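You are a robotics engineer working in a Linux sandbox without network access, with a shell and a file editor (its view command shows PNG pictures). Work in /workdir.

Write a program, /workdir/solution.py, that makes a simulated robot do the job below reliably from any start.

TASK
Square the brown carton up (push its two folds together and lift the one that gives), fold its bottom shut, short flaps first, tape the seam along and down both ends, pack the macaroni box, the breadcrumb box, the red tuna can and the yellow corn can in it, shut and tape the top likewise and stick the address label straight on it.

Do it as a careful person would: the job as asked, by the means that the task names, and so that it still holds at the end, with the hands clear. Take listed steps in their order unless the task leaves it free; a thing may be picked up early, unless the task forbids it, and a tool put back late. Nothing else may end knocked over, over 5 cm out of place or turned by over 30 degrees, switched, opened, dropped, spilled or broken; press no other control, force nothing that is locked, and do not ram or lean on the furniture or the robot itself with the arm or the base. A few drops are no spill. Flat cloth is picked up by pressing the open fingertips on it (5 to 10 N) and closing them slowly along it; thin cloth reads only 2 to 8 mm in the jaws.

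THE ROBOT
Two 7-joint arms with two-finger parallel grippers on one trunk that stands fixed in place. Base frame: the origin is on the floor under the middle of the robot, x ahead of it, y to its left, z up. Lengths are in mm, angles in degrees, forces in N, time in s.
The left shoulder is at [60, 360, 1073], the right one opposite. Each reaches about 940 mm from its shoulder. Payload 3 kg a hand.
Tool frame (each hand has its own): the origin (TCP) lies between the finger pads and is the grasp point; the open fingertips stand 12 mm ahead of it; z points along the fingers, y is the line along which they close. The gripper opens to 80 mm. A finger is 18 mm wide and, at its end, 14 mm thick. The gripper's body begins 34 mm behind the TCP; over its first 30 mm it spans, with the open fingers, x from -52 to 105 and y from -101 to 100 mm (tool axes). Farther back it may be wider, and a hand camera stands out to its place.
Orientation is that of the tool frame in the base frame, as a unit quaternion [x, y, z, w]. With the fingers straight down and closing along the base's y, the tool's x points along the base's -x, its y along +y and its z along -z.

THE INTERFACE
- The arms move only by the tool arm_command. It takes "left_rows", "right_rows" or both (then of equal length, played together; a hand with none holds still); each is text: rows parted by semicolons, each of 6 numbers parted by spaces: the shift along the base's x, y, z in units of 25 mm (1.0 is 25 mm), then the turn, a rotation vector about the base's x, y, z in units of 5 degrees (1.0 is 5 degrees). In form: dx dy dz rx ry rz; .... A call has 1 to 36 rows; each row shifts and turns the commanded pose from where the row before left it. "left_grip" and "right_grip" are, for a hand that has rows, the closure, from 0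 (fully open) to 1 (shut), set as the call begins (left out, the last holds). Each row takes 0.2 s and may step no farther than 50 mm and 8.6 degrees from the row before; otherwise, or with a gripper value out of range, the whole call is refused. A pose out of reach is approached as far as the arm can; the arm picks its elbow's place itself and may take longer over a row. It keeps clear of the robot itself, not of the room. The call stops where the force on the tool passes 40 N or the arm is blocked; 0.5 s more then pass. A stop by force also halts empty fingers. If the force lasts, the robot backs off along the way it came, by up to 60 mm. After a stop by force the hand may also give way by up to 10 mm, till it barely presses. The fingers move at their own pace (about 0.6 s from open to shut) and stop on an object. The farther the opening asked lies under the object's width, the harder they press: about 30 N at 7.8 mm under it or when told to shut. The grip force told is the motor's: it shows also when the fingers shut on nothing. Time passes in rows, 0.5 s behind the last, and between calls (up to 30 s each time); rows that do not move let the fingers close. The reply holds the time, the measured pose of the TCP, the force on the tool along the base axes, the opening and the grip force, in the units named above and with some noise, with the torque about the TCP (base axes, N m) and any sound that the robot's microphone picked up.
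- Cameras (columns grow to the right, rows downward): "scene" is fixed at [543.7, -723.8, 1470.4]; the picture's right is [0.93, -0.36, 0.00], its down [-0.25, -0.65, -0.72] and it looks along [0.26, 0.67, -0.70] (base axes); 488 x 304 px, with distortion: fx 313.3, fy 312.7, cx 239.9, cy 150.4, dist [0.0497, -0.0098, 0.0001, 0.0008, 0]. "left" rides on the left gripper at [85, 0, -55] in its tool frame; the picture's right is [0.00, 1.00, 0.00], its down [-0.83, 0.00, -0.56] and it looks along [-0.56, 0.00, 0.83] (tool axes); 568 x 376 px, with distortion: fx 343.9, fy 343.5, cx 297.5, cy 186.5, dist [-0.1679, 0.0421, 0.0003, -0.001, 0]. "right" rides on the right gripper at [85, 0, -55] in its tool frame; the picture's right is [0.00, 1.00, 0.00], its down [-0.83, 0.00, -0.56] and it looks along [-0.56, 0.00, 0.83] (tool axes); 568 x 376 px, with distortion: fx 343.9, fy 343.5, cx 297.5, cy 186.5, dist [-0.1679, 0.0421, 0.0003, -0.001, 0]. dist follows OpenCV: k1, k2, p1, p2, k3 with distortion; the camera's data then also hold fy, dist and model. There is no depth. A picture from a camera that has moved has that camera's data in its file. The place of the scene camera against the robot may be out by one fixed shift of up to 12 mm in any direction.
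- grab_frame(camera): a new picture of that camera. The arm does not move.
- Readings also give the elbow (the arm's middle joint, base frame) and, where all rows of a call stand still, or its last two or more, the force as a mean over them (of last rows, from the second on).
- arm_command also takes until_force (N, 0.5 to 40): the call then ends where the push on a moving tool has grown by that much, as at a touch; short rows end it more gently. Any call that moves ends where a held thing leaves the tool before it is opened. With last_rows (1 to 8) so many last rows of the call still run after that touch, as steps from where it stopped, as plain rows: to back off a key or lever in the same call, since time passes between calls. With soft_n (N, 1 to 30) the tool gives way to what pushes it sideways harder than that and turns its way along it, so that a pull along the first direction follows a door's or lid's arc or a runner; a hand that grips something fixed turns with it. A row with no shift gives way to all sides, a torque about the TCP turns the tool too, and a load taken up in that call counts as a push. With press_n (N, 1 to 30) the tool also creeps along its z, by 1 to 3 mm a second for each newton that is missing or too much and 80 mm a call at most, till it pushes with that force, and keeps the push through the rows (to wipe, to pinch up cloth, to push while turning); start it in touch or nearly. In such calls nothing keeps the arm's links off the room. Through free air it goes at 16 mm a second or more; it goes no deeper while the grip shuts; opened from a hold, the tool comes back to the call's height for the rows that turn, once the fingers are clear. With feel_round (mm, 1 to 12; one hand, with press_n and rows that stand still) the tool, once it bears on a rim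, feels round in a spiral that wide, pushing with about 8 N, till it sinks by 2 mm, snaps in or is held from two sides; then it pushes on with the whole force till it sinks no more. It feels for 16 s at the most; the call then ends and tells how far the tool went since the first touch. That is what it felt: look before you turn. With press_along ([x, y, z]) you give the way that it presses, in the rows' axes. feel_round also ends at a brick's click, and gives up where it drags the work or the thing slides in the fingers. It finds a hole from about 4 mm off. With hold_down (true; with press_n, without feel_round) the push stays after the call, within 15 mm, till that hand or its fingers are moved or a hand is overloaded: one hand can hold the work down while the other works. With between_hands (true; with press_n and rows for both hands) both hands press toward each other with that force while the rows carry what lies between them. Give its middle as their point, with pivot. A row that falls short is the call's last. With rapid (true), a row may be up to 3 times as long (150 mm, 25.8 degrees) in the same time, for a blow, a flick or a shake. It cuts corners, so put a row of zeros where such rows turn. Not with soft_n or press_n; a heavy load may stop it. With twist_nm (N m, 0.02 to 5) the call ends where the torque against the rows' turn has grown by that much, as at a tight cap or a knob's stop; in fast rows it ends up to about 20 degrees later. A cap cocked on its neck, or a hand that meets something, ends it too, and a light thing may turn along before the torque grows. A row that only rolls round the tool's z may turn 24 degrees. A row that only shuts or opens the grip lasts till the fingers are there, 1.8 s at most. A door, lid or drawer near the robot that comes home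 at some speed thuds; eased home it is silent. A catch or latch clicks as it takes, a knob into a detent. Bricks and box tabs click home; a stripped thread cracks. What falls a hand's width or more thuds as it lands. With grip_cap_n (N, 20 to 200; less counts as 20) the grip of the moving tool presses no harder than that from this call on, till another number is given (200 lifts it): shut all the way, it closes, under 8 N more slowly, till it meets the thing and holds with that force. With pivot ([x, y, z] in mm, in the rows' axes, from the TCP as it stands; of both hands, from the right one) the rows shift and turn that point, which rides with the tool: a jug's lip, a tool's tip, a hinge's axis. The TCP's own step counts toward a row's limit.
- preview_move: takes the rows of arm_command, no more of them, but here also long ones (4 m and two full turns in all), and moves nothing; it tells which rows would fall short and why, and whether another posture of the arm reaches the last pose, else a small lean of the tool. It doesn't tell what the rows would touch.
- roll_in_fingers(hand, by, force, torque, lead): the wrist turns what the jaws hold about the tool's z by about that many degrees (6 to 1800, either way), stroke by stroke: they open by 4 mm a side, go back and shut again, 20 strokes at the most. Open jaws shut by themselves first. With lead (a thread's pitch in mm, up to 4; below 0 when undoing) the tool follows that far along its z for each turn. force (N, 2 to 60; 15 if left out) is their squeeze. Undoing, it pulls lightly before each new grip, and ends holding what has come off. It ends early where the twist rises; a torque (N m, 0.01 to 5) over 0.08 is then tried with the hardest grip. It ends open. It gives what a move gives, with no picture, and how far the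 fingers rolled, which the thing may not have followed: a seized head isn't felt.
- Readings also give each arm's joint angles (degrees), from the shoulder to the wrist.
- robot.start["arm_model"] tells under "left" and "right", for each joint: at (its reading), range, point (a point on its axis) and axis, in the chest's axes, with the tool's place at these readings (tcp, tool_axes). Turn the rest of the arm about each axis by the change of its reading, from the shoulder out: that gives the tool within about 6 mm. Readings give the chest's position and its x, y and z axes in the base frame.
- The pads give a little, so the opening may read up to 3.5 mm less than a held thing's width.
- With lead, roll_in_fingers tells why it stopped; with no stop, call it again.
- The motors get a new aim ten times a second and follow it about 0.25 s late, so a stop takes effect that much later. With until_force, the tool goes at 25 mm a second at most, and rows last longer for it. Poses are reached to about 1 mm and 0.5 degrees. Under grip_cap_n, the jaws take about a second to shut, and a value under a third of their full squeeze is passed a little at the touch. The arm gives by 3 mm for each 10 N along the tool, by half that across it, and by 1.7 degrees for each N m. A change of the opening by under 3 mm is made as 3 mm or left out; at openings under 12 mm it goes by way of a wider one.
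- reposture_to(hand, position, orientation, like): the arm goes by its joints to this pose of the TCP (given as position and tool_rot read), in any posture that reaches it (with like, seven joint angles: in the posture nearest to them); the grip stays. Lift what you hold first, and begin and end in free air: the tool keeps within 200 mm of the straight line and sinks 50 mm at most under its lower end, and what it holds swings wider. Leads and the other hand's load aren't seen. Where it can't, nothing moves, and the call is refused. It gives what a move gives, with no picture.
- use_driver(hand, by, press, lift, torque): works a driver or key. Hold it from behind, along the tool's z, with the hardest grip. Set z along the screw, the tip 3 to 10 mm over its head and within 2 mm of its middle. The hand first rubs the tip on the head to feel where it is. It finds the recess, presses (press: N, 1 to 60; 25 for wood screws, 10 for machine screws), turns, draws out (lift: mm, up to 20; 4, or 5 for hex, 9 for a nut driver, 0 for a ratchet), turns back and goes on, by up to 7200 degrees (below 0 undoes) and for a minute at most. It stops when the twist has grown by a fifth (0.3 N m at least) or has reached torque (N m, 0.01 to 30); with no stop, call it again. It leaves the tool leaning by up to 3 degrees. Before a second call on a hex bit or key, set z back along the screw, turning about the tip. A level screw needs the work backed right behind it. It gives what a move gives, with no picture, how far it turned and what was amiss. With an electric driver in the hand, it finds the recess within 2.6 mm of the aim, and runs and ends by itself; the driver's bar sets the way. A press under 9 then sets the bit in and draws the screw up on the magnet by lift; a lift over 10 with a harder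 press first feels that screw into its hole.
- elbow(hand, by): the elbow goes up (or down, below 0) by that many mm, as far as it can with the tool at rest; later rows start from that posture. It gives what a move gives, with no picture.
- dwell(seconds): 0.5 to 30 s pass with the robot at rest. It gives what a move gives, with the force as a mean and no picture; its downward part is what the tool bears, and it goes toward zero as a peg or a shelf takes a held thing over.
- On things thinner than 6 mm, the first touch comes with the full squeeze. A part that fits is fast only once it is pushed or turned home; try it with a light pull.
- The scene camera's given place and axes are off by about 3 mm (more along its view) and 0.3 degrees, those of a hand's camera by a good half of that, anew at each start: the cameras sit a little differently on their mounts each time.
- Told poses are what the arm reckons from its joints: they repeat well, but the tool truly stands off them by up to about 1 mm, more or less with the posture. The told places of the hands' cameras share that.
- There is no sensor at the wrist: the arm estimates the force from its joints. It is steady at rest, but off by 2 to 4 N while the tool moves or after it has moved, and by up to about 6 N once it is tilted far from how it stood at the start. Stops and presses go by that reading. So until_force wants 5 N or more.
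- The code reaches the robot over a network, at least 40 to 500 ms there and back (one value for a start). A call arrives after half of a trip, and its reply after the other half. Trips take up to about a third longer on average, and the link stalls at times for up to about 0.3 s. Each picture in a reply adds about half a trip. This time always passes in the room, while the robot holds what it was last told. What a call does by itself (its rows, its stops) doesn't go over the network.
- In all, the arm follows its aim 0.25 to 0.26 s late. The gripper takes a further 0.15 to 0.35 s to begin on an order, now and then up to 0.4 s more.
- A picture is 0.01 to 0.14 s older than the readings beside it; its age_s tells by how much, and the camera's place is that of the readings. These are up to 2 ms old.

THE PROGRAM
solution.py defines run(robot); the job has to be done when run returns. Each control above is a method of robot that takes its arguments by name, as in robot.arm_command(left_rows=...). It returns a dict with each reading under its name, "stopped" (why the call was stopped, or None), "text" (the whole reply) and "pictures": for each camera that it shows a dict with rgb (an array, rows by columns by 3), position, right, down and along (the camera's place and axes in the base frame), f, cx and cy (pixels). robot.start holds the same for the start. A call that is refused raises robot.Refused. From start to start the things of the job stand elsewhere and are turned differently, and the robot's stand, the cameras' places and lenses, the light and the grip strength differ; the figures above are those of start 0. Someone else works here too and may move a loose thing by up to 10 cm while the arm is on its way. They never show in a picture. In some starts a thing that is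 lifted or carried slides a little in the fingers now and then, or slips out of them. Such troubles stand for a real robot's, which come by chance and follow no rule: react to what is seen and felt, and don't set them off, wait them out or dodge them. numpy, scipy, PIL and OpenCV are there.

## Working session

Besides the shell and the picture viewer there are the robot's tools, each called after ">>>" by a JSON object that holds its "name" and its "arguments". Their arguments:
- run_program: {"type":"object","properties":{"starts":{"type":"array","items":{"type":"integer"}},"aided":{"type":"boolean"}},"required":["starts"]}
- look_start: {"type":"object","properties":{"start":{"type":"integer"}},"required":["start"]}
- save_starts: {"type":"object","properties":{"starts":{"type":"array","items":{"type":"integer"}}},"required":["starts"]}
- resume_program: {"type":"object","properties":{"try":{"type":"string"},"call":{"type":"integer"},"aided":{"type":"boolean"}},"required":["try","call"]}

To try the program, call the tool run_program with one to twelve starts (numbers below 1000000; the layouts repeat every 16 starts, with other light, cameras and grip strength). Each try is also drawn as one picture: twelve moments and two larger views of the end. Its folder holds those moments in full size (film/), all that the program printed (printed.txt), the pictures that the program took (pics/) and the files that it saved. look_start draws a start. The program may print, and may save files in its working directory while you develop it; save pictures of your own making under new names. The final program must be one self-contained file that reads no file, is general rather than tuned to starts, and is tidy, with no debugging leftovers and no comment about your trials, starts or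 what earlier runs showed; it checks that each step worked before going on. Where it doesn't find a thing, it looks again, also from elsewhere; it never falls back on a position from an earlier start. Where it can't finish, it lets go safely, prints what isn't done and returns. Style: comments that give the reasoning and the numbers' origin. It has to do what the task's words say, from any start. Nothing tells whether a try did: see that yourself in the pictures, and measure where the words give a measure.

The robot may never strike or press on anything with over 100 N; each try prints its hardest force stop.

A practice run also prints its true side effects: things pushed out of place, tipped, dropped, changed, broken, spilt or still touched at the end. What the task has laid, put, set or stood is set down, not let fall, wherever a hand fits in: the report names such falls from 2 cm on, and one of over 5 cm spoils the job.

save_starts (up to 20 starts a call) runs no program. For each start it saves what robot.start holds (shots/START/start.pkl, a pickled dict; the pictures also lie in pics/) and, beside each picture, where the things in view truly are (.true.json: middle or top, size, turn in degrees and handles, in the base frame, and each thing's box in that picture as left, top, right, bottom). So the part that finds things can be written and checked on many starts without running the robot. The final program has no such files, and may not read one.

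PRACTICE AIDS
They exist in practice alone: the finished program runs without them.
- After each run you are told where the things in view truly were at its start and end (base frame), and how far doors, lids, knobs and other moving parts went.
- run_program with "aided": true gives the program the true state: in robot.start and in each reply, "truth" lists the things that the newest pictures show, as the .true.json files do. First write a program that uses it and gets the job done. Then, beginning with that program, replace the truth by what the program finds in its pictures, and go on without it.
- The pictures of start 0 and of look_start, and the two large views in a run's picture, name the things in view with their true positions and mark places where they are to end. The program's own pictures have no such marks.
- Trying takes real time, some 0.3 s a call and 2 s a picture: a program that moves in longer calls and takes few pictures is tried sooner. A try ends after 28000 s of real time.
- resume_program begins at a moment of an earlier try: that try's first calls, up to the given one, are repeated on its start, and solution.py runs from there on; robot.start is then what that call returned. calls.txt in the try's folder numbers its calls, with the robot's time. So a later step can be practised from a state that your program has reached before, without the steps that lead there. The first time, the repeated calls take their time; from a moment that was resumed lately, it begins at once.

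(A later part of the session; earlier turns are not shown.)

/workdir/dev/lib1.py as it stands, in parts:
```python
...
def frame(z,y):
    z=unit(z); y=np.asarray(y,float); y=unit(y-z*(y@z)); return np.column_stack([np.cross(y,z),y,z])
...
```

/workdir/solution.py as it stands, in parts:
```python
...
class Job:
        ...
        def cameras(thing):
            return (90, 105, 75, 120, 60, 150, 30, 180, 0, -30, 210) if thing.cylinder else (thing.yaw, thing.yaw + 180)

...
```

```bash
cd /workdir && sed -n 1,480p src/j_job.py
```

```text
# How the goods are held for packing: the hand, its lean, the fingertips' depth under the top and distance
# from the middle, and how much the hand swerves to the left as it leaves.
HOLDS = {MACARONI: (R, 33, 12, 15, 0), BREADCRUMBS: (R, 33, 11, 22, 0), TUNA: (L, 28, 12, 0, 0.5), CORN: (L, 10, 12, 0, 0.5)}
# How the tape gun is held: how far ahead of the handle's middle, and the hand's lean.
GUN_GRIP, GUN_LEAN = 56, -18


def from_side(frame, hand, x, out, up, pitch, edge=-1, yaw=0):
    """The hand comes from its own side, camera on top, with the fingers pitch degrees under the level.
    out is counted from the frame toward that side."""
    return frame.tip((x, SIDE[hand] * out, up), yaw - 90 * SIDE[hand], 90 - pitch, edge=edge)


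def away(pose, by, aside):
    """On the way back from a grasp: along the fingers, and a share of that to the left."""
    return shifted(backed(pose, by), aside * by * Y)


def on_handle(gun, up=0, lean=GUN_LEAN):
    """On the tape gun's handle, near the heavy roll. A weak grip would let the gun droop until the handle's
    end meets the camera, so the hand leans that far from the start."""
    return gun.point(GUN_GRIP, 0, up), leaning(gun.yaw + 180, lean)


class Job:
    """The steps of the job, and what is known of the table."""

    def __init__(self, robot):
        self.hands, self.eyes = Hands(robot), Eyes()
        self.things = {}            # Blocks by name: the goods, and what else a hand has to keep off
        self.set_out = {}           # where goods have been set down to wait
        self.near_edge = self.left_edge = None
        self.flat = None            # the middle of the flat carton
        self.fold = None            # where its left fold is to lie for squaring
        self.work = None            # where the carton is worked on from then on: the middle of its foot
        self.carton = None          # the squared carton: the middle of its rim, x along the seam
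        self.label = None
        self.gun = None             # where it lies, if that is known
        self.gun_home = None        # where the gun was taken from, before any slip

    def steps(self):
        return [('make room for the carton', self.make_room),
                ('square the carton up', self.square_up),
                ('stand it bottom up', self.upend),
                ('fold the short bottom flaps', self.crease_short_flaps),
                ('turn its seam toward the robot', self.swing_round),
                ('shut the bottom', self.shut_bottom),
                ('tape the bottom', self.tape),
                ('stand it upright', self.stand_upright),
                ('open its top wide', self.open_top),
                ('pack the macaroni box', self.pack_macaroni),
                ('pack the breadcrumb box', self.pack_breadcrumbs),
                ('pack the tuna can', self.pack_tuna),
                ('pack the corn can', self.pack_corn),
                ('shut the top', self.shut_top),
                ('tape the top', self.tape),
                ('stick the label on', self.stick_label)]

    # Looking

    def look(self, hand):
        return self.eyes.view(self.hands.call('grab_frame', camera=hand)['pictures'][hand], hand, self.hands)

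    def view(self, hand, target, along, tilt, distance):
        """The pose from which the hand's camera looks at the target, along an azimuth and tilted from
        straight down, or more if the arm needs that. The camera is set at 34 degrees to the fingers."""
        for tilt in range(tilt, tilt + 25, 6):
            rot = leaning(along + 180, 34 - tilt)
            pose = target - distance * (heading(along) * sind(tilt) - Z * cosd(tilt)) - rot @ CAMERA, rot
            if self.hands.reaches(hand, pose):
                break
        return pose

    def safe_height(self):
        """Over the goods, the gun and the feeder, and over the carton's flaps once it stands."""
        return (self.carton.origin[2] if self.carton else TABLE) + 150

    def from_above(self, see, *known, which=(L, R)):
        """What see makes of pictures from high over the table, taken from more places until it is sure."""
        views = []
        places = [{L: (500, 90), R: (590, -380)}, {L: (620, 0), R: (500, -520)}, {L: (560, 280), R: (650, -430)}]
        for place in places:
            self.hands.travel({h: (vec(*place[h], 1130), leaning(180)) for h in which}, self.safe_height(),
                              gaps={h: 80 for h in which})
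            views += [self.look(h) for h in which]
            try:
                return see(views, *known)
            except NotSeen:
                if place is places[-1]:
                    raise

    def close_in(self, hand, see, known, hover):
        """Take the hand to hover(place) and look from there, since someone may have moved the thing while
        the hand was on its way. Gives the thing's place."""
        for _ in range(4):
            self.hands.travel({hand: hover(known)}, self.safe_height(), gaps={hand: 80})
            try:
                seen = see([self.look(hand)], known)
                if np.linalg.norm(seen.origin - known.origin) < 12:
                    return seen
                known = seen
            except NotSeen:
                known = self.from_above(see, known, which=[hand])
        raise Trouble('what the hand went for would not stay in its place')

    def take_stock(self, views):
        """Find all that lies on the table beside the flat carton."""
        if not self.work:
            self.near_edge, self.left_edge = see_table(views)
        self.set_flat(see_flat(views, self.flat))
        for name in SIZES:
            hidden = name == BREADCRUMBS and self.things[MACARONI].origin[2] > TABLE + 10
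            if not hidden:
                self.things[name] = see_goods(views, name, self.things.get(name))
        self.gun, self.label = see_gun(views, self.gun), see_label(views, self.label)
        self.things['gun'] = Block(self.gun.moved(93, -15, -29), (310, 60, 58))
        self.things['tape roll'] = Block(self.gun.moved(*ROLL - 29 * Z), (110, 110, 58), cylinder=True)
        self.things['feeder'] = Block(self.label.moved(72, 0, -75), (145, 120, 76))

    def set_flat(self, flat):
        self.flat = flat
        self.things['flat'] = Block(flat, (2 * FLAP + WALL, LENGTH + WIDTH, 12))

    def look_at_carton(self, which=(L, R), along=45):
        target = self.carton.point(10, 0, -45)
        self.hands.travel({h: self.view(h, target, -along * SIDE[h], 40, 460) for h in which},
                          self.carton.origin[2] + 170, gaps={h: 80 for h in which})
        for hand in which:
            self.hands.unwind(hand, 25)
        return [self.look(h) for h in which]

    def check_carton(self, long_flaps, short_flaps, which=(L, R), sides=(45, 30, 60)):
        """Measure where the carton stands, and make sure that its flaps stand at about these angles."""
        for along in sides:
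            views = self.look_at_carton(which, along)
            try:
                self.carton = see_carton(views, self.carton, long_flaps, short_flaps)
                return views
            except NotSeen:
                if along == sides[-1]:
                    raise

    def park(self, hand):
        middle = self.work.origin[1] if self.work else -100
        return vec(520, middle + 340 * SIDE[hand], 1100), leaning(180)

    def travel_alone(self, hand, pose, gap=80):
        """One hand goes to work while the other gets out of its way."""
        other = L if hand == R else R
        self.hands.travel({hand: pose, other: self.park(other)}, self.safe_height(), gaps={hand: gap})

    def let_go(self):
        """Put back what a hand still holds, and take both hands up out of the way."""
        hands = self.hands
        hands.settle((L, R))
        for hand in (R, L):
            with suppress(Trouble, hands.robot.Refused):
                if hand in hands.holds:
                    width, pose = hands.holds[hand]
                    hands.put(hand, pose, self.safe_height(), width + 14)
            with suppress(Trouble, hands.robot.Refused):
                hands.grip(hand, max(hands.gap(hand), 20))
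                hands.meets(hand, backed(hands.aim[hand], 30))
            with suppress(Trouble, hands.robot.Refused):
                hands.travel({hand: self.park(hand)}, self.safe_height())

    @contextmanager
    def attempt(self):
        """Moves whose outcome is looked at afterwards anyway: if one is stopped, the hands just let go."""
        try:
            yield
        except Stopped:
            self.let_go()

    # Moving the goods

    def clearance(self, points, but, also=()):
        return min(thing.distance(points) for thing in [*also, *(t for name, t in self.things.items() if name not in but)])

    def fits(self, hand, pose, gap, but, aside=0, also=()):
        """Whether the hand gets down to this pose and away again, with a few mm to spare."""
        for p in (pose, away(pose, 30, aside), away(pose, 90, aside), shifted(away(pose, 90, aside), 50 * Z)):
            points = hand_points(p, gap)
            if points[:, 2].min() < TABLE + 2 or self.clearance(points, but, also) < 3:
                return False
        return all(self.hands.reaches(hand, shifted(p, 3 * unit(pose[0] - SHOULDER[hand])))
                   for p in (pose, away(pose, 90, aside)))

    def still_there(self, hand, name):
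        """Take a close look, since someone may have moved the thing while the hand was on its way."""
        thing = self.things[name]
        with suppress(NotSeen):
            seen = see_goods([self.look(hand)], name, thing)
            if np.linalg.norm(seen.origin - thing.origin) < 8 and abs(seen.turned_from(thing)) < 8:
                self.things[name] = seen
                return True
        self.things[name] = self.from_above(see_goods, name, thing)
        return False

    def pick(self, hand, name, choose, aside=0):
        """Take a thing, or tell that there is no way to. choose() gives the grasp for where it lies now, as
        Block.grasp takes it."""
        hands = self.hands
        for _ in range(6):
            thing, grasp = self.things[name], choose()
            if not grasp:
                return False
            self.travel_alone(hand, away(thing.grasp(*grasp), 90, aside))
            if not self.still_there(hand, name):
                continue
            pose = self.things[name].grasp(grasp[0] + self.things[name].turned_from(thing), *grasp[1:])
            hands.move(hand, away(pose, 35, aside), gap=thing.size[1] + 16)
            if hands.take_hold(hand, pose, thing.size[1]):
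                with suppress(Slipped):
                    hands.move(hand, shifted(pose, 8 * Z), shifted(away(pose, 80, aside), 8 * Z), step=20)
                    return True
            hands.move(hand, hands.aim[hand], away(pose, 90, aside), gap=thing.size[1] + 16)
        raise Trouble('could not take hold of the ' + name)

    def shift_goods(self, hand, name, spots):
        """Move a thing to the first of these places that the hand can take it to."""
        hands, gap, depth = self.hands, SIZES[name][1] + 16, SIZES[name][2] / 2 - 1
        plan = []

        def cameras(thing):
            return (90, 105, 75, 120, 60, 150, 30, 180, 0, -30, 210) if thing.cylinder else (thing.yaw, thing.yaw + 180)

        def grasps(thing):
            """Leaning, rolling and gripping a box's near end all add to the reach, but rolled pads lie askew."""
            far = [(45, 0)] if thing.cylinder else [(35, -18), (45, -18), (45, 20 - thing.size[0] / 2)]
            for roll in (0,) if thing.cylinder else (0, -5, 5, -10, 10, -15, 15):
                for (lean, along), camera in product([(0, 0), (12, 0), (24, 0), (35, 0)] + far, cameras(thing)):
                    yield camera, lean, roll, depth, along

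        def gets_down(pose):
            return self.fits(hand, pose, gap, [name]) and all(
                self.clearance(hand_points(shifted(pose, up * Z), gap), [name]) > 3 for up in (40, 80, 120))

        def choose():
            thing = self.things[name]
            for grasp in grasps(thing):
                if self.fits(hand, thing.grasp(*grasp), gap, [name]):
                    for goal in map(thing.at, spots):
                        for pose in (goal.grasp(camera, *grasp[1:]) for camera in cameras(goal)):
                            if gets_down(pose):
                                plan[:] = goal, pose
                                return grasp

        self.set_out.pop(name, None)
        for _ in range(5):
            if not self.pick(hand, name, choose):
                self.slide_goods(hand, name, spots)
            else:
                try:
                    hands.put(hand, plan[1], self.safe_height(), gap - 2)
                    self.things[name] = self.set_out[name] = plan[0]
                    hands.move(hand, backed(hands.aim[hand], 70), step=25)
                except Slipped:
                    self.things[name] = self.from_above(see_goods, name)
            if self.waits(name):
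                return
        raise Trouble('found no way to move the ' + name)

    def waits(self, name):
        return name in self.set_out and np.linalg.norm(self.things[name].origin - self.set_out[name].origin) < 8

    def slide_goods(self, to_hand, name, spots):
        """Slide a thing that can't be gripped, with the fingertips on its top: it holds to them better than
        to the table. A can goes straight to one of the spots if it can; else the thing goes toward a shoulder
        and into the open. Leaning by 45 degrees, the hand reaches farthest. A box is touched beyond its
        middle if possible, so that it doesn't tip over its near edge."""
        hands, thing = self.hands, self.things[name]

        def on_top(beyond, hand, along, swerve, lean, by=0, up=0):
            reach = Frame(thing.point(along, 0, 0) + by, azimuth(thing.origin - SHOULDER[hand]) + swerve)
            return reach.tip((beyond, 0, thing.size[2] + up), 0, lean, edge=-1)

        def room(by):
            outline = thing.outline() + by
            return min(self.clearance(outline, [name]), outline[:, 0].min() - self.near_edge + 8,
                       self.left_edge - outline[:, 1].max() + 8)

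        moves = [heading(a) * length for a in range(0, 360, 15) for length in (20, 35, 50, 65)]
        moves.sort(key=lambda by: np.linalg.norm(thing.origin + by - SHOULDER[to_hand]) - min(room(by), 25))
        straight = [spot.origin - thing.origin for spot in spots if thing.distance(spot.origin[None]) < 80]
        moves = [by for by in (straight if thing.cylinder else []) + moves if min(room(0.6 * by), room(by)) > 8]
        beyond, along = ([0], [0]) if thing.cylinder else ((8, 2, -4), (0, -20, 20))
        touches = product(beyond, (to_hand, L if to_hand == R else R), along, (0, -20, 20, -40, 40, -60), (45, 35, 20, 8))
        ways = ((touch, by) for touch in touches if self.fits(touch[1], on_top(*touch), 0, [name])
                for by in moves[:20] if self.fits(touch[1], on_top(*touch, by), 0, [name]))
        touch, by = next(ways, (None, None))
        if touch is None:
            raise Trouble('the %s is out of reach' % name)
        hand = touch[1]
        self.travel_alone(hand, backed(on_top(*touch), 90))
        if self.still_there(hand, name):
            goal, thing = thing.at(Frame(thing.origin + by, thing.yaw)), self.things[name]
            by = goal.origin - thing.origin
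            # Aimed this much too low, the arm presses with about 13 N; it is softer far out, where the boxes
            # lie. A lighter press or a faster pull lets the fingertips slip.
            low = -7 if thing.cylinder else -11
            hands.move(hand, on_top(*touch, 0, 12), gap=0)
            hands.move(hand, on_top(*touch, 0, low), step=6)
            hands.move(hand, on_top(*touch, by, low), step=2)
            self.things[name] = goal
            if thing.cylinder and any(np.allclose(spot.origin, goal.origin) for spot in spots):
                self.set_out[name] = goal
            hands.move(hand, on_top(*touch, by, 20), backed(on_top(*touch, by, 20), 70), step=25)
            hands.grip(hand, 80)
            self.still_there(hand, name)

    def make_room(self):
        """Bring the flat carton to where both hands reach all round it, and the goods to where they can
        still be taken once the carton stands in front of them. A fresh look decides each move."""
        self.from_above(self.take_stock)
        if not self.work:
            self.choose_places()
        # Behind the right end of the flat carton there is room for one box only, so they are stacked.
        stack = [self.work.moved(160, y, 0, 90) for y in (-145, -155, -165)]
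        for _ in range(14):
            can = self.can_to_move()
            beside = [self.things[name] for name in BOXES if self.things[name].origin[0] < stack[0].origin[0] - 10]
            left = min([self.fold.origin[1]] + [box.outline()[:, 1].min() - 10 for box in beside if box.origin[1] > self.flat.origin[1]])
            goal = Frame((self.work.origin[0], left - 185, TABLE))
            lower, upper = (self.things[name] for name in BOXES)
            with self.attempt():
                if can:
                    self.shift_goods(L, *can)
                elif np.linalg.norm(self.flat.origin - goal.origin) > 6 or abs(self.flat.yaw) > 2.5:
                    self.slide_flat(goal)
                elif np.linalg.norm(lower.origin - stack[1].origin) > 20:
                    self.shift_goods(R, BREADCRUMBS, stack)
                elif upper.origin[2] < TABLE + 10:
                    self.shift_goods(R, MACARONI, [lower.moved(0, 0, lower.size[2])])
                else:
                    return
            self.from_above(self.take_stock)
        raise Trouble('the things would not stay in their places')

    def choose_places(self):
        """The carton stays as far right as it lies, away from the feeder, with its flaps ending just over the
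        table's edge, where a hand can get low."""
        x, roll = self.near_edge + 120, self.things['tape roll'].outline()[:, 1].max()
        fold = max(self.flat.origin[1] + 185, -160)         # the left hand reaches no farther
        # At first the right hand needs 45 mm between the flat carton, 370 mm wide, and the tape roll.
        self.fold = Frame((x, max(fold, roll + 415), TABLE))
        # Later the left hand has to reach down into the carton, and the cans need table beside it.
        self.work = Frame((x, max(max(fold, roll + 370) - LENGTH / 2, min(-175, self.left_edge - 230)), TABLE))

    def can_to_move(self):
        """A can that has to move, and places for it. One that has no good place yet may wait for its turn,
        unless it is in the way; then the other one has to give up its place."""
        cans = sorted(CANS, key=lambda name: -self.things[name].origin[1])
        strays = [name for name in cans if not (self.waits(name) or self.stands_well(name, self.things[name], 0))]
        urgent = any(self.in_the_way(self.things[name], 0) for name in strays)
        for name in strays + [name for name in cans if urgent and name not in strays]:
            spots = self.good_spots(name)
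            if spots:
                return name, spots
        if urgent:
            raise Trouble('there is no room for the cans')

    def in_the_way(self, can, spare):
        """Of the wall that swings over the left fold in squaring, or of the hand that pushes there."""
        x, y, _ = can.origin - self.work.origin
        return (x < 170 and y < LENGTH / 2 + 80 + spare or
                can.distance(hand_points(self.on_left_fold(-12, 1), 48)) < 4 + spare / 2)

    def stands_well(self, name, thing, spare):
        """Whether a thing can stay where it is until it is taken for packing."""
        if not self.carton and self.in_the_way(thing, spare):
            return False
        rim = self.carton or self.work.moved(0, 0, UPRIGHT_RIM - TABLE)
        return bool(self.packing_grasp(name, thing, rim, 6 + spare))

    def good_spots(self, name):
        """Free places for a thing to wait in, the best first: beside the carton, on the side of its hand.
        Only the tuna can is low enough to stand under the left hand's camera, so it leaves the table's front
        to the corn."""
        thing, side = self.things[name], SIDE[HOLDS[name][0]]
        best = vec(self.near_edge + (38 if name == CORN else 128), self.work.origin[1] + side * 240, TABLE)
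        ys = np.arange(self.left_edge - 32, self.work.origin[1] - 300, -10)
        grid = [Frame((x, y, TABLE), 90) for x in self.near_edge + np.arange(38, 300, 15) for y in ys
                if side * (y - self.work.origin[1]) > 150]
        grid.sort(key=lambda spot: np.linalg.norm((spot.origin - best) * (1, 2, 0)))
        free = (spot for spot in grid if self.clearance(thing.at(spot).outline(), [name, 'flat']) > 30)
        return list(islice((spot for spot in free if self.stands_well(name, thing.at(spot), 6)), 8))

    def slide_flat(self, goal):
        """Slide and turn the flat carton by two fingertips on its middle. It only turns with them while it
        slides, so it makes a detour toward the robot."""
        hands, flat = self.hands, self.flat
        self.travel_alone(R, self.view(R, flat.point(25, 0, 0), 0, 25, 370))
        flat = see_flat([self.look(R)], flat)
        hands.travel({R: flat.tip((0, 0, 30), 180)}, TABLE + 100)
        if hands.meets(R, flat.tip((0, 0, 0), 180), force=6):
            press = hands.aim[R][0][2] - 12 - TABLE - 5
            pulled = Frame((goal.origin[0] - min(5 * abs(flat.yaw), 40), flat.origin[1], TABLE), 0.4 * flat.yaw)
            hands.move(R, *(f.tip((0, 0, press), 180) for f in (flat, pulled, goal)), step=15, swing=3)
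            self.set_flat(goal)
        hands.shift(R, 30 * Z)

    # Setting the carton up

    def square_up(self):
        """Push the folds together and lift the right one, which gives; then bend the carton well past
        square, since the creases spring back by a third."""
        for _ in range(3):
            if self.lift_fold():
                break
            self.make_room()
        else:
            raise Trouble('the fold would not rise')
        del self.things['flat']
        for seconds in (10, 20, 30):
            with self.attempt():
                self.bend_past_square(seconds)
            self.carton = self.fold.moved(2, -111, WIDTH + 2 * CARD)
            with suppress(NotSeen):
                self.carton = see_tube(self.look_at_carton(), self.carton)
                if abs(self.carton.shear) < 6:
                    return
                self.fold = self.carton.moved(-2, 111 + WIDTH / 2 * sind(self.carton.shear), -WIDTH - 2 * CARD)
        raise Trouble('it would not stay square')

    def on_left_fold(self, push, up):
        return self.fold.tip((-8, -push, up), 90, -1.5, edge=-1)

    def on_right_fold(self, angle, push=0, lower=0):
        """The right fold swings round the far end of the lower long wall. The fingers touch it this much
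        above their tips; past square, the tips lie on the short wall, as far from the fold."""
        radius = WIDTH - lower * (angle > 90)
        out, up = -radius * cosd(angle), radius * sind(angle) - lower * (angle <= 90)
        return self.fold.tip((0, out - LENGTH + push, 3.8 + up), 90, edge=1)

    def lift_fold(self):
        """Open the flat carton to 60 degrees between both hands, and tell whether it came along."""
        hands, right = self.hands, self.on_right_fold
        self.fold = self.flat.moved(0, 185, 0)

        def left(push):
            return self.on_left_fold(push, low)

        def give_up():
            hands.follow({h: [shifted(hands.aim[h], 50 * Z)] for h in (L, R)})
            return False

        # The left fold is so thin that the fingertips have to pass a mm over the table, so they feel for it.
        hands.travel({L: self.on_left_fold(-7, 50), R: right(2, -7, -50)}, TABLE + 150, gaps={L: 48, R: 48})
        hands.meets(L, self.on_left_fold(-7, -8), force=8)
        low = hands.aim[L][0][2] - self.on_left_fold(-7, 0)[0][2] + 1
        if low > 5 or hands.meets(R, right(2, -7)):
            return give_up()
        # 14 mm too far on each side, the arms press with 25 N, enough for the fingertips to lift by.
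        hands.follow({L: [left(-7), left(14)], R: [right(2, -7), right(2, 14)]}, step=4)
        angles = [*range(4, 25, 2), *range(27, 61, 3)]
        pushes = np.interp(angles, [8, 25, 40], [14, 3, 0])
        hands.follow({L: [left(push) for push in pushes], R: [right(*a) for a in zip(angles, pushes)]}, step=10)
        # Its springing back holds the right hand 5 mm off its aim.
        if np.linalg.norm(hands.pose(R)[0] - hands.aim[R][0]) < 2.8:
            return give_up()
        # The right hand now passes over the tape roll, so the carton can go back toward it.
        self.fold = self.fold.moved(0, min(0, self.work.origin[1] + LENGTH / 2 - self.fold.origin[1]), 0)
        hands.follow({L: [left(0)], R: [right(60)]}, step=6)
        hands.wait(3)
        hands.move(R, *(right(angle, -7) for angle in range(54, 10, -6)))
        return True

    def bend_past_square(self, seconds):
        """The carton stays ajar by about 20 degrees. The left fingers go in from the table's edge and hold
        the lowest flap down, while the right ones push the short wall on until it stops, at 135 degrees."""
        hands, right = self.hands, self.on_right_fold

        def pin(x, up):
            return self.fold.tip((x, -WIDTH, up), 180, -60, edge=1)

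        hands.travel({L: pin(-156, 7.5), R: right(14, -8, 10)}, self.safe_height(), gaps={L: 60, R: 48})
        hands.move(L, pin(-112, 6.5), step=10)
        hands.move(L, pin(-112, -2.5), step=3)
        hands.move(R, *(right(angle, 0, 15) for angle in [*range(18, 127, 6), 130, 132, 134, 136]), step=20)
```

```bash
cd /workdir && sed -n 481,760p src/j_job.py
```

```text
        hands.wait(seconds)
        hands.move(R, *(right(angle, -5, 15) for angle in range(132, 55, -8)))
        hands.move(L, pin(-112, 6.5), pin(-165, 7.5), step=20)

    def quarter_turn(self, start, half, grip, roll, goal):
        """Clamp the carton between the fingertips of both hands and tip it forward by 90 degrees.

        start and goal lie under its middle, half is half its size, grip is (x, z) from its middle and
        roll is the hands' turn at the start, chosen so that they stay over the things on the table.
        """
        hands = self.hands

        def poses(angle, out, lift=0):
            share = angle / 90
            foot = Frame(start.origin + share * (goal.origin - start.origin), start.yaw * (1 - share))
            middle = foot.point(0, 0, lift + half[0] * sind(angle) + half[2] * cosd(angle))
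            both = {}
            for h in (L, R):
                rot = foot.rot @ turn(Y, angle + roll) @ leaning(-90 * SIDE[h], 65)
                touch = middle + foot.rot @ turn(Y, angle) @ vec(grip[0], SIDE[h] * (half[1] + out), grip[1])
                both[h] = touch - 12 * rot[:, 2] - 9 * rot[:, 0], rot
            return both

        def follow(*stages, **options):
            hands.follow({h: [poses(*stage)[h] for stage in stages] for h in (L, R)}, **options)

        hands.travel(poses(0, 16), TABLE + 260, gaps={L: 36, R: 36})
        # Aimed 4 mm into the carton, each hand presses with about 6 N; it weighs 1 N.
        follow((0, -4), step=5)
        follow(*((angle, -4, 15) for angle in range(0, 91, 6)), step=20)
        follow((90, -4), step=5)
        if hands.pose(L)[0][1] - hands.pose(R)[0][1] < hands.aim[L][0][1] - hands.aim[R][0][1] + 3:
            raise Slipped('the carton was no longer between the hands')
        follow((90, 14), (90, 14, 45), (90, 40, 70), step=15)
        hands.travel({h: (hands.aim[h][0], leaning(-90 * SIDE[h], 65)) for h in (L, R)}, TABLE + 120)

    def upend(self):
        goal = self.work.moved(-18, 0, 0)
        self.quarter_turn(self.carton.moved(0, 0, -WIDTH - 2 * CARD),
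                          (FLAP + WALL / 2 + 1, LENGTH / 2 + CARD, WIDTH / 2 + CARD), (-24, 42), -40, goal)
        self.carton = goal.moved(0, 0, UPENDED_RIM - TABLE, -90)
        self.check_carton(0, 0)

    def crease_short_flaps(self):
        """Fold both short flaps in at once, so that the light carton isn't pushed away, and hold them
        past shut until the creases have set. The hands' bodies stay outside the upright long flaps."""
        hands, hinges = self.hands, self.carton.moved(0, 0, -CARD, 90)

        def poses(inward, up, pitch):
            return {h: from_side(hinges, h, 0, LENGTH / 2 - inward, up, pitch) for h in (L, R)}

        def follow(*stages, **options):
            hands.follow({h: [poses(*stage)[h] for stage in stages] for h in (L, R)}, **options)

        hands.travel(poses(-40, 45, 22), TABLE + 300, gaps={L: 50, R: 50})
        follow((-15, 45, 22))
        follow((-4, 45, 22), (12, 44, 22), (24, 38, 22), (26, 20, 25), (24, 4, 28), (21, -9, 32), (19, -12, 35),
               (17, -17, 40), step=6)
        hands.wait(20)
        follow((20, 30, 30), (-30, 50, 30), step=15)

    def drag_carton(self, goal, long_flaps, short_flaps):
        """Slide and turn the standing carton by its right long flap, until it is seen at the goal."""
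        hands = self.hands

        def pinch(frame):
            out, up = on_flap(angle, 41, 2)
            return frame.tip((0, -WIDTH / 2 - out, up), 180, 0, angle)

        for _ in range(4):
            self.check_carton(long_flaps, short_flaps)
            start = self.carton
            if abs(start.yaw - goal.yaw) < 5 and np.linalg.norm(start.origin - goal.origin) < 15:
                return
            angle = start.right_flap if long_flaps else 0
            with self.attempt():
                self.travel_alone(R, backed(pinch(start), 60), gap=30)
                hands.move(R, pinch(start))
                if hands.grip(R, 0) > 1:
                    way = map(Frame, np.linspace(start.origin, goal.origin, 16), np.linspace(start.yaw, goal.yaw, 16))
                    hands.move(R, *map(pinch, way))
                    self.carton = goal
                hands.grip(R, 30)
                hands.move(R, backed(hands.aim[R], 60))
        raise Trouble('the carton did not follow the hand')

    def swing_round(self):
        """The hands can then come at both long flaps from the sides, and the gun can run along the seam
        toward the robot."""
        self.drag_carton(self.work.moved(0, 0, UPENDED_RIM - TABLE), 0, 77)

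    def spread_long_flaps(self, angle):
        """Bend both long flaps outward, out of the hands' way; a good half of the angle stays."""
        hands = self.hands

        def poses(out, up):
            return {h: self.carton.tip((0, SIDE[h] * (WIDTH / 2 + out), up), 90 * SIDE[h], -8, edge=1) for h in (L, R)}

        def follow(*stages, **options):
            hands.follow({h: [poses(*stage)[h] for stage in stages] for h in (L, R)}, **options)

        hands.travel(poses(70, 130), self.carton.origin[2] + 140, gaps={L: 50, R: 50})
        follow((-10, 100), (-10, 58))
        follow(*(on_flap(-a, 58, 0) for a in np.linspace(5, angle, 8)), step=8)
        hands.wait(3)
        follow(*(on_flap(-a, 58, -6) for a in (60, 40, 20)), (30, 120))

    def shut_bottom(self):
        self.spread_long_flaps(65)
        self.check_carton(-33, 77)
        self.shut_long_flaps(-42)

    def on_long_flap(self, hand, angle, off=CARD):
        """On the outer face of the hand's own long flap, the left hand nearer the robot. The hand steepens as
        it sinks, and then bears with its lower edge. Where the crease resists most, the fingertips rub toward
        the hinge: that presses the light carton onto the table instead of pushing it away."""
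        pitch = np.interp(angle, [60, 85], [15, 36])
        edge = 1 if angle < pitch else -1
        out, up = on_flap(angle, np.interp(angle, [-30, -10, 50], [61, 74, 56]) + 9 * edge, off)
        return from_side(self.carton, hand, -45 if hand == L else 70, WIDTH / 2 + out, up, pitch, edge)

    def shut_long_flaps(self, spread):
        """Fold the long flaps over the short ones. The left hand is left holding both down."""
        hands, carton, push = self.hands, self.carton, self.on_long_flap
        # The open right fingers keep both short flaps down until the left long flap is well over them; under
        # 40 degrees it would jam on their edges.
        hands.travel({L: from_side(carton, L, -45, 175, 60, 15), R: from_side(carton, R, 0, 3, 130, 55)},
                     self.safe_height(), gaps={L: 80, R: 80})
        hands.follow({L: [push(L, spread, 15)], R: [from_side(carton, R, 0, 3, 55, 55)]})
        hands.move(R, from_side(carton, R, 0, 3, -13, 55), step=10)
        hands.move(L, *(push(L, angle) for angle in range(spread + 2, 61, 5)), step=8)
        hands.move(R, from_side(carton, R, 0, 22, 27, 55), from_side(carton, R, 0, 28, 120, 55), step=20)
        hands.move(L, *(push(L, angle) for angle in range(64, 101, 4)), step=8)
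        hands.move(R, from_side(carton, R, 70, 170, 130, 30), push(R, spread, 15), gap=0)
        hands.move(R, *(push(R, angle) for angle in [*range(spread + 2, 95, 5), 95]), step=10)
        hands.move(L, *(push(L, angle) for angle in range(90, 44, -9)), push(L, 45, 25), step=15)
        self.hold_shut()

    def shut_again(self):
        """Creased long flaps spring back to about 50 degrees when they are let go untaped."""
        hands, push = self.hands, self.on_long_flap
        hands.travel({L: push(L, 45, 25), R: push(R, 40, 15)}, self.safe_height(), gaps={L: 80, R: 0})
        hands.move(R, *(push(R, angle) for angle in range(40, 96, 5)), step=10)
        self.hold_shut()

    def across_seam(self, angle, up=0):
        """The left hand at the near end, one finger on each long flap once its own has come down to 90."""
        out, high = on_flap(angle, 55)
        return from_side(self.carton, L, -70, WIDTH / 2 + out - 20, high + up, 40, yaw=40)

    def hold_shut(self):
        """The left hand takes over from the right one. Aimed 12 mm too low, it presses with about 18 N and
        so holds the carton still."""
        hands, carton, hold = self.hands, self.carton, self.across_seam
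        hands.move(L, hold(45, 30), gap=62)
        hands.move(L, *(hold(angle) for angle in range(45, 91, 5)), hold(90, -12), step=8)
        hands.move(R, from_side(carton, R, 70, 26, 30, 36), from_side(carton, R, 70, 120, 80, 30), step=20)

    # Taping

    def tape(self):
        """Tape the seam that the left hand holds shut, and again if the strip doesn't show all along."""
        hands, self.gun_home = self.hands, None
        for _ in range(3):
            # Seen square-on, the two ends show best where they are.
            self.check_carton(90, 90, [R], sides=(90, 75, 45))
            holding = hands.aim[L]
            self.carry_gun(self.gun_to_carton)
            hands.move(L, holding)          # any stop on the way has ended its push
            self.gun = None
            with suppress(Stopped, Slipped):
                self.run_gun()
            try:
                self.carry_gun(self.gun_to_home)
            except Trouble as trouble:
                if R in hands.holds:
                    raise
                print('The tape gun fell and was not put back: %s.' % trouble)
            hands.move(L, shifted(hands.aim[L], 85 * Z), from_side(self.carton, L, -10, 130, 85, 22), step=20)
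            with suppress(NotSeen):
                views = self.check_carton(90, 90)
                self.travel_alone(R, self.carton.tip((LENGTH / 2 + 55, 0, 45), 0, 20))
                views.append(self.look(R))
                hands.travel({R: self.view(R, self.carton.point(-LENGTH / 2, 0, -20), 0, 55, 250)}, self.safe_height())
                if shows_tape(views + [self.look(R)], self.carton):
                    return
            self.shut_again()
        raise Trouble('the tape would not go on')

    def carry_gun(self, way):
        """Carry the gun by way(), and take it up again from wherever it lies if it slips."""
        for _ in range(4):
            with suppress(Slipped):
                if R in self.hands.holds or self.take_gun():
                    return way()
            self.gun = None
        raise Trouble('could not keep hold of the tape gun')

    def take_gun(self):
        hands = self.hands
        self.gun = self.close_in(R, see_gun, self.gun or self.find_gun(), lambda gun: on_handle(gun, 100, 0))
        self.gun_home = self.gun_home or self.gun
        hands.move(R, on_handle(self.gun, 40), gap=60)
        if hands.take_hold(R, on_handle(self.gun), 22, back=on_handle(self.gun_home)):
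            hands.move(R, on_handle(self.gun, 35), step=12)
            return True
        hands.move(R, hands.aim[R], on_handle(self.gun, 150), gap=60)
        return False

    def fits_on_gun(self, pose):
        height = self.carton.origin[2] - TABLE
        carton = Block(self.carton.moved(0, 0, -height), (LENGTH + 8, WIDTH + 8, height))
        return self.fits(R, pose, 60, ['gun', 'tape roll'], also=[carton])

    def find_gun(self):
        """Where the gun lies after a fall, once it lies flat, right side up and within reach."""
        for _ in range(6):
            gun = self.from_above(see_fallen_gun, which=[R])
            level = Frame((*gun.origin[:2], GUN_AXIS), gun.yaw)
            if abs(gun.roll) < 12 and gun.origin[2] < GUN_AXIS + 10 and self.fits_on_gun(on_handle(level)):
                return level
            with suppress(Stopped):
                self.topple_gun(gun) if 45 < abs(gun.roll) < 135 else self.swivel_gun(gun)
            self.hands.grip(R, 50)
            self.hands.shift(R, 60 * Z)
        raise Trouble('could not lay the tape gun right')

    def topple_gun(self, gun):
        """Push a gun that stands on its edge over onto its plate, by the top of the roll."""
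        top, way = gun.origin + gun.axes @ ROLL + 52 * Z, heading(azimuth(-gun.axes[:, 2]))
        start, end = ((top + by * way, leaning(180 + wrapped(gun.yaw, 180))) for by in (-60, 50))
        self.hands.travel({R: start}, self.safe_height(), gaps={R: 0})
        self.hands.move(R, end, step=8)

    def slide_gun(self, gun):
        """Slide a gun that lies too near the carton, or too far out, back to its place by the top of the roll."""
        hands, top = self.hands, Frame(gun.origin + gun.axes @ ROLL + 26 * Z)
        touches = (top.tip((0, 0, 0), *way) for way in ((-90, 0), (-90, 0, -20), (-45, 30), (0, 45)))
        touch = next(filter(self.fits_on_gun, touches), None)
        if touch is None:
            raise Trouble('the tape gun lies out of reach')
        hands.travel({R: shifted(touch, 25 * Z)}, self.safe_height(), gaps={R: 0})
        if hands.meets(R, shifted(touch, -25 * Z), force=8):
            hands.shift(R, -5 * Z)
            hands.shift(R, (self.gun_home.point(*ROLL) - top.origin) * (1, 1, 0), step=3)

    def swivel_gun(self, gun):
        """Hang the gun from the end of its handle, in a grip so light that it swivels, and lay it down again
        near its place. One that lay on its back is turned half round and laid down on its other side."""
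        hands = self.hands
        start, goal = gun.moved(0, 0, 35 * sind(gun.pitch)), self.gun_home.moved(-50, 30, 6, -15)

        def raised(frame, angle, camera):
            """The gun's far end, 283 mm from the grip, stays on the table. The hand leans toward it."""
            place = frame.point(248 - 283 * cosd(angle) + 29 * sind(angle), 0, 283 * sind(angle) + 29 * cosd(angle) - 29)
            return place, leaning(frame.yaw + camera, np.clip(angle - 20, 0, 50) * cosd(camera))

        camera = next((camera for camera in (180, 0) if self.fits_on_gun(raised(start, 0, camera))), None)
        if camera is None:
            return self.slide_gun(gun)
        hands.travel({R: shifted(raised(start, 0, camera), 40 * Z)}, self.safe_height(), gaps={R: 50})
        if hands.meets(R, raised(start, 0, camera)):
            return
        hands.grip(R, 18)
        hands.move(R, *(raised(start, angle, camera) for angle in range(10, 61, 10)), step=20)
        # The pads' friction holds the gun up to 15 degrees off plumb, so the last 40 of the lean decide its side.
        camera += 180 * (abs(gun.roll) > 90)
        over = raised(goal, 80, camera)[0] + 60 * Z
        hands.travel({R: (over, raised(goal, 30, camera)[1])}, TABLE + 380)
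        hands.move(R, (over, raised(goal, 80, camera)[1]), swing=4)
        hands.move(R, *(raised(goal, angle, camera) for angle in range(80, -1, -5)), step=15)

    def beside_carton(self, gun):
        """The gun lifted, and moved left to the end of the free table. It is carried flat and low wherever it
        can be: it is heavy, and a high fall may leave it lying so that it can't be taken again."""
        boxes = [self.things[name].outline()[:, 1].min() for name in BOXES if name in self.things]
        free = min([self.carton.origin[1] - WIDTH / 2] + boxes) - max(gun.point(x, 0, 0)[1] for x in (0, 236))
        return shifted(on_handle(gun, 35), max(0, free - 120) * Y)      # the hand spans 101 mm to that side

    def gun_to_carton(self):
```

```bash
cd /workdir && sed -n 761,1000p src/j_job.py
```

```text
        self.hands.move(R, self.beside_carton(self.gun), step=25)
        self.hands.travel({R: self.roller(160, 45, 80)}, self.safe_height())

    def gun_to_home(self):
        self.hands.travel({R: self.beside_carton(self.gun_home)}, self.safe_height())
        self.hands.put(R, on_handle(self.gun_home), TABLE, 60)
        self.gun = self.gun_home
        self.hands.shift(R, 150 * Z)

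    def roller(self, x, up, tilt, twist=0):
        """The hand's pose that puts the gun's roller at this place over the seam. The handle is tilted up
        from the level toward the robot; the hand is twisted on by itself."""
        gun = self.carton.rot @ turn(Y, tilt - 90) @ leaning(90, 90)
        return (self.carton.point(x, 0, up) - gun @ vec(GUN_GRIP - ROLLER[0], ROLLER[1], 0),
                gun @ turn(Z, twist) @ turn(Y, GUN_LEAN))

    def run_gun(self):
        """Run the gun's roller up the far end, along the seam and down the near end. The
        strip breaks off half way down a wall, 52 mm from the rim, so it begins and ends just short of that."""
        hands, carton = self.hands, self.carton

        def roll(*stages, **options):
            hands.move(R, *(self.roller(*stage) for stage in stages), **options)

        roll((140, -42, 86), step=30)
        # The tape needs 3.5 N to stick, at which the handle pries weak jaws open. They bear more the farther
        # they are pried, so the hand keeps twisting all the way up the wall.
        hands.heard = ''
        roll((125, -42, 86), (118, -42, 86), (118, -42, 86, 9), step=5, swing=3)
        # They would not push the roller over the far corner either, so it passes high and comes down behind it.
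        roll((118, 3, 86, 12), (117, 14, 86, 9), (116, 23, 86, 4), (105, 23, 86), (100, 14, 85), (70, 12, 80),
             step=6, swing=3)
        if 'rip' not in hands.heard:
            return roll((75, 40, 80), (160, 60, 80))
        # The tape now holds the far end, and the left hand makes way for the gun.
        hands.move(L, from_side(carton, L, -70, 0, 30, 40, yaw=40), from_side(carton, L, -50, 60, 30, 22),
                   from_side(carton, L, -10, 55, 20, 22), gap=80)
        hands.move(L, from_side(carton, L, -10, 55, -8, 22), step=6)
        roll((-20, 11, 70), (-104, 10, 45), step=12)
        # Round the near corner the roller keeps its distance, or it would stay on top. Then the handle is
        # laid nearly level, so that the wall pushes along it and pries less.
        roll(*((-111 - 21 * sind(a), 1 + 10 * cosd(a), 45 - a / 10) for a in (20, 45, 70, 90)),
             (-131, -7, 35), (-119, -11, 28), (-119, -15, 10), (-119, -45, 10), step=6, swing=4)
        # Drawn away, the tape tears off. The handle rises again, or the wrist would come too near the shoulder.
        roll((-135, -45, 35), (-160, -45, 55), (-205, -35, 65), (-205, 100, 70), step=20)

    def stand_upright(self):
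        half = vec(LENGTH / 2 + CARD, WIDTH / 2 + CARD, (UPENDED_RIM + CARD - TABLE) / 2)
        between = self.work.moved(-25, 0, 0)
        self.quarter_turn(self.carton.moved(0, 0, TABLE - UPENDED_RIM), half, (-30, 60), -55, between)
        self.quarter_turn(between, half[::-1], (-3, 42), -90, self.work)
        self.carton = self.work.moved(0, 0, UPRIGHT_RIM - TABLE)
        self.check_carton(0, 0)

    # Packing

    def open_top(self):
        self.spread_long_flaps(85)
        self.check_carton(-45, 0)

    def place_open_carton(self, goal):
        """Bring the open carton to the goal, unless it is seen there already."""
        self.drag_carton(goal, -45, 0)
        self.things.update(open_carton(self.carton))

    def packing_grasp(self, name, thing, rim, spare=0):
        """A grasp that holds the thing the way that it has to be held inside the carton, or None."""
        hand, lean, depth, along, aside = HOLDS[name]
        cameras = range(0, 360, 15) if thing.cylinder else (thing.yaw, thing.yaw + 180)
        carton = open_carton(rim).values()
        for roll in (0,) if spare else (0, -4, 4, -8, 8):
            for camera in sorted(cameras, key=lambda camera: abs(wrapped(camera + 90 * SIDE[hand]))):
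                grasp = camera, lean, roll, depth, along
                if self.fits(hand, thing.grasp(*grasp), thing.size[1] + 16 + spare, [name, 'flat'], aside, carton):
                    return grasp

    def take(self, name):
        """Take a thing for packing. Where it can't be held that way it is moved to a better place first,
        and if it has got close to the carton, the carton makes way for that."""
        hand, aside = HOLDS[name][0], HOLDS[name][-1]
        for _ in range(3):
            if self.pick(hand, name, lambda: self.packing_grasp(name, self.things[name], self.carton), aside):
                return
            home, spots = self.carton, self.good_spots(name)
            if 0 < SIDE[hand] * (self.things[name].origin[1] - home.origin[1]) < 200:
                aside_places = (home.moved(0, -SIDE[hand] * by, 0) for by in (120, 90, 60, 30))
                self.place_open_carton(next((place for place in aside_places if self.clearance(
                    open_carton(place)['carton'].outline(), open_carton(place)) > 10), home))
            self.shift_goods(hand, name, spots)
            self.place_open_carton(home)
        raise Trouble('found no way to take the ' + name)

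    def pack(self, name, y, lay, colour, height, least):
        """Take a thing, bring it in at this y and lay it down. It counts as packed when at least so many
        square mm of its colour show inside, at the height of its top."""
        hands, (hand, lean) = self.hands, HOLDS[name][:2]

        def at(x, up, roll=0):
            """By the fingertips' x and height in the carton, and their roll toward its far end."""
            return self.carton.tip((x, y, up), -90 * SIDE[hand], lean, SIDE[hand] * roll)

        for _ in range(3):
            self.place_open_carton(self.carton)
            with self.attempt():
                self.take(name)
                with suppress(Slipped):
                    # The hand's body is only 18 mm shorter than the carton, so it goes in rolled, one end
                    # after the other, each well clear of its flap's edge.
                    hands.travel({hand: at(14, 125, 12)}, self.safe_height())
                    hands.move(hand, at(14, 70, 12), step=20)
                    if hands.meets(hand, at(14, 45, 12), at(3, 35, 12), at(3, 5, 12), at(0, -10, 0)):
                        hands.move(hand, at(14, 125, 12), step=15)
                        raise Stopped('the hand met a flap')
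                    lay(at)
                *aside, up = hands.aim[hand][0] - at(0, 0)[0]
                if up < 120 and np.hypot(*aside) < 40:      # still inside: it has to come straight out
                    hands.move(hand, at(0, max(up, -10)), at(0, 130), step=15)
            self.travel_alone(hand, self.view(hand, self.carton.point(0, 0, -60), 90 * SIDE[hand], 0, 300))
            if area_inside(self.look(hand), self.carton, colour, height) > least:
                del self.things[name]
                return
            self.things[name] = self.from_above(see_goods, name)
        raise Trouble('the %s did not get into the carton' % name)

    def pack_macaroni(self):
        """The hand only reaches the carton's middle, and its camera needs it to lean. Rolled, it stands
        the box on an edge farther along, so that it comes to lie on the inner flap; the opening fingers
        then push it to the far end."""
        hands = self.hands

        def lay(at):
            hands.meets(R, at(12, -40, 12), at(23, -56, 22), force=12)
            hands.grip(R, 80)
            hands.move(R, at(20, -45, 18), at(0, -40, 0), step=8)
            hands.move(R, at(-10, -48, -8), gap=0, step=4)
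            hands.meets(R, at(-10, -66, -8), at(0, -68, 0), force=12)
            hands.grip(R, 80)
            hands.grip(R, 60)

        self.pack(MACARONI, 30, lay, 'blue', 44, 1500)

    def pack_breadcrumbs(self):
        def lay(at):
            self.hands.meets(R, at(-3, -77), force=12)
            self.hands.grip(R, 62)

        self.pack(BREADCRUMBS, 30, lay, 'orange', 34, 800)

    def pack_can(self, name, y, least):
        """The cans go on the breadcrumb box; lower down, the hand could not set them side by side. Each
        lid shows as 2400 square mm of grey."""
        top = SIZES[BREADCRUMBS][2] + SIZES[name][2]

        def lay(at):
            self.hands.meets(L, at(-3, top - WALL - 12), force=12)
            self.hands.grip(L, 68)

        self.pack(name, y - 5 * sind(HOLDS[name][1]), lay, 'grey', top, least)

    def pack_tuna(self):
        self.pack_can(TUNA, -27, 1200)

    def pack_corn(self):
        self.pack_can(CORN, 37, 3400)

    def shut_top(self):
        """The goods now weigh the carton down, so one hand can crease the short flaps in turn."""
        hands = self.hands

        def push(end, angle, off=CARD):
            out, up = on_flap(angle, np.interp(angle, [0, 50], [71, 55]), off)      # rubbing, as on the long flaps
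            roll = np.interp(angle, [0, 45], [-10, 0]) if end > 0 else 0      # adds to the reach
            return self.carton.tip((end * (LENGTH / 2 + out + 14), -5, up - CARD), 90, 35, roll, edge=-1)

        for end, short_flaps in ((1, (0, 0)), (-1, (70, 0))):
            self.check_carton(-45, short_flaps)
            self.travel_alone(R, push(end, 0, 14), gap=0)
            hands.move(R, *(push(end, angle) for angle in range(0, 111, 5)), step=10)
            hands.wait(15)
            hands.move(R, *(push(end, angle, 10) for angle in range(100, 30, -12)), shifted(push(end, 30, 10), 45 * Z))
        self.check_carton(-45, 70)
        self.shut_long_flaps(-57)

    # The label

    def stick_label(self):
        """Lay the label along the seam on the left half of the top, and measure how it lies."""
        for _ in range(3):
            with self.attempt():
                self.lay_label(self.carton.moved(0, 35, CARD))
            views = self.check_carton(90, 90)
            with suppress(NotSeen):
                label = see_label(views, self.carton.moved(-LABEL[0] / 2, 35, 0))
                if np.linalg.norm(label.point(LABEL[0] / 2, 0, 0) - self.carton.origin) < 70:
                    askew = wrapped(label.yaw - self.carton.yaw, 180)
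                    if abs(askew) > 5:
                        raise Trouble('it lies %.0f degrees askew' % askew)
                    return
        raise Trouble('the label did not come off its feeder')

    def lay_label(self, top):
        """Pinch the label's free end, peel it off, and lay it down with its middle on top."""
        hands = self.hands

        def pinch(frame, x, up):
            """The jaws one over the other, pointing 42 degrees down: the body then clears the table."""
            return frame.tip((x, 0, up), 90, 0, -48)

        def swung(angle, radius):
            """Round the label's far edge, which touches first and stays put."""
            return pinch(top, LABEL[0] / 2 - radius * cosd(angle), radius * sind(angle))

        def dab(x, up, out=0):
            return from_side(top, R, x, out, up, 38)

        hands.travel({R: self.park(R)}, self.safe_height())
        self.label = self.close_in(L, see_label, self.label,
                                   lambda label: self.view(L, label.point(50, 0, 0), label.yaw, 38, 200))
        hands.travel({L: pinch(self.label, -20, 10)}, UPRIGHT_RIM + 100, gaps={L: 40})
        hands.move(L, pinch(self.label, 15, 2), step=10)
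        # The pinch tilts the stiff free end into line with the fingers, so the hand rises as they shut.
        hands.grip(L, 18)
        hands.move(L, pinch(self.label, 19, 20), step=4)
        hands.grip(L, 0)
        hands.move(L, pinch(self.label, -5, 42), step=6)
        hands.move(L, pinch(self.label, -85, 100), step=10)
        hands.travel({L: swung(52, 115)}, UPRIGHT_RIM + 130)
        hands.move(L, swung(52, 104), swung(40, 103.5), swung(25, 102.5), swung(11, 99), step=5)
        # The right fingertips press the far end on, so that the label stays when the left ones slide off it.
        # 24 mm off its middle, the hands' bodies pass each other.
        hands.travel({R: dab(42, 25, 24)}, UPRIGHT_RIM + 120, gaps={R: 0})
        hands.move(R, dab(42, -5, 24), step=6)
        hands.grip(L, 12)
        hands.move(L, backed(hands.aim[L], 30), step=3)
        hands.move(L, backed(hands.aim[L], 90))
        hands.travel({L: self.park(L)}, UPRIGHT_RIM + 120)
        for last, x in ((42, 0), (0, -40)):
            hands.move(R, dab(last, 40), dab(x, 40))
            hands.move(R, dab(x, -5), step=8)
        hands.move(R, dab(-40, 40))
```

```bash
cd /workdir && cat > src/doc.txt <<'EOF'
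"""Set a flat carton up, tape its bottom, pack four goods, tape its top and label it.

Things are found by fitting their outlines to the pictures of the hands' cameras. The tape gun has to run toward
the robot, and the hands have to come at the flaps from both sides, so the carton is worked on at the table's near
edge and the goods are first set out round it. Each step is checked by eye or by feel, and repeated if need be.

Lengths are in mm, angles in degrees. A pose is (position, rotation matrix) of a TCP in the base frame.
"""
EOF
cat > dev/final <<'EOF'
#!/usr/bin/env python3
"""final: build the final solution.py"""
import glob
s=open('/workdir/src/doc.txt').read()+'\n\n'.join(open(f).read() for f in sorted(glob.glob('/workdir/src/[a-z]_*.py')))
compile(s,'solution.py','exec'); open('/workdir/solution.py','w').write(s)
print(len(s.split('\n')),'lines, longest',max(map(len,s.split('\n'))))
EOF
chmod +x dev/final; cat dev/d; time dev/d 2>&1 | tail -20; dev/final; python3 -m pyflakes solution.py 2>&1 | head
```

```text
#!/bin/bash
# parallel dry run, terse
cd /workdir
for i in ${@:-0 1 2 3 4 5 6 7 8 9 10 11 12 13 14 15}; do echo $i; done | xargs -P 2 -I{} sh -c 'python3 dev/dry.py {} > /tmp/dry_{}.txt 2>&1'
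for i in ${@:-0 1 2 3 4 5 6 7 8 9 10 11 12 13 14 15}; do grep -v "near tape roll 3\|near [a-z ]* [1-9] " /tmp/dry_$i.txt | sed 's/ cpu[0-9]*//; s/\.\]/]/g; s/\. / /g; s/  */ /g' | cut -c1-${W:-170}; done
layout 1 t203 95 21 work [ 668 -175] shif tuna >[676 59]; shif corn >[586 59]; slide [-55 5] y0 ; pull brea >[ 846 -394]; shif brea >[ 828 -320]; shif maca >[ 828 -320]; 
layout 2 t138 60 13 work [ 668 -138] slide [-41 0] y16 {'maca': 1}; shif brea >[ 828 -283]; shif maca >[ 828 -283]; FAILED stand it bottom up: the carton was no longer be
layout 3 t193 86 19 work [668 -25] slide [-55 3] y0 ; pull brea >[ 865 -211]; pull brea >[ 840 -236]; shif brea >[ 828 -170]; pull maca >[860 -19]; shif maca >[ 828 -170]
 make_room/slide_goods:304 left near macaroni box -11 [868 -18 794]
layout 4 t190 87 19 work [ 668 -194] shif tuna >[676 4]; shif corn >[586 4]; slide [-55 52] y0 ; shif brea >[ 828 -349]; shif maca >[ 828 -349]; FAILED stand it bottom up
layout 5 t198 90 20 work [ 668 -175] shif tuna >[721 68]; slide [-55 3] y0 ; pull brea >[ 874 -292]; shif brea >[ 828 -320]; pull maca >[ 873 -156]; shif maca >[ 828 -320
 make_room/slide_goods:304 right near macaroni box -6 [ 879 -154 794]
layout 6 t165 70 15 work [ 668 -128] slide [-15 0] y17 ; shif brea >[ 828 -273]; pull maca >[ 863 -148]; shif maca >[ 828 -273]; FAILED stand it bottom up: the carton was
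layout 7 t203 95 21 work [ 668 -175] shif corn >[586 38]; shif tuna >[676 38]; slide [-64 44] y-2 {'tape': 0}; shif brea >[ 828 -320]; pull maca >[ 861 -189]; shif maca >
layout 8 t199 90 19 work [668 -48] shif tuna >[601 188]; shif corn >[586 278]; slide [-33 3] y-4 ; shif brea >[ 828 -193]; shif maca >[ 828 -193]; FAILED stand it bottom 
layout 9 t203 95 21 work [ 668 -175] shif corn >[586 68]; shif tuna >[721 68]; slide [-55 37] y0 {'brea': 2}; shif brea >[ 828 -320]; pull maca >[ 852 -188]; shif maca >[
 make_room/shift_goods:255 left near corn can -3 [586 68 784]
 make_room/shift_goods:255 right near breadcrumb box -7 [ 829 -321 780]
layout 10 t205 96 21 work [ 668 -175] shif tuna >[721 63]; shif corn >[586 63]; slide [-55 3] y0 ; shif brea >[ 828 -320]; pull maca >[ 855 -117]; shif maca >[ 828 -320];
 make_room/shift_goods:255 left near tuna can -6 [721 63 782]
layout 11 t150 61 13 work [ 668 -125] slide [-55 3] y0 ; shif brea >[ 828 -270]; shif maca >[ 828 -270]; FAILED stand it bottom up: the carton was no longer between the h
layout 12 t207 91 20 work [ 668 -175] shif tuna >[586 23]; slide [-65 27] y19 {'brea': 3}; pull brea >[ 864 -364]; shif brea >[ 828 -320]; pull maca >[ 864 -192]; shif ma
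layout 13 t203 91 20 work [ 668 -175] shif corn >[586 113]; slide [-57 41] y-5 {'tape': 0}; pull brea >[ 848 -275]; shif brea >[ 828 -320]; pull maca >[ 854 -114]; shif m
layout 14 t184 82 18 work [ 668 -175] shif corn >[691 63]; slide [-55 3] y0 ; shif brea >[ 828 -320]; pull maca >[ 835 -194]; shif maca >[ 828 -320]; FAILED stand it bott
layout 15 t203 90 20 work [ 668 -175] shif tuna >[646 63]; slide [-24 0] y-15 ; pull brea >[ 849 -284]; shif brea >[ 828 -320]; pull maca >[ 849 -145]; shif maca >[ 828 -
1836 lines, longest 137
python3.13: No module named pyflakes
real	0m28.666s
user	0m52.190s
sys	0m0.943s
```

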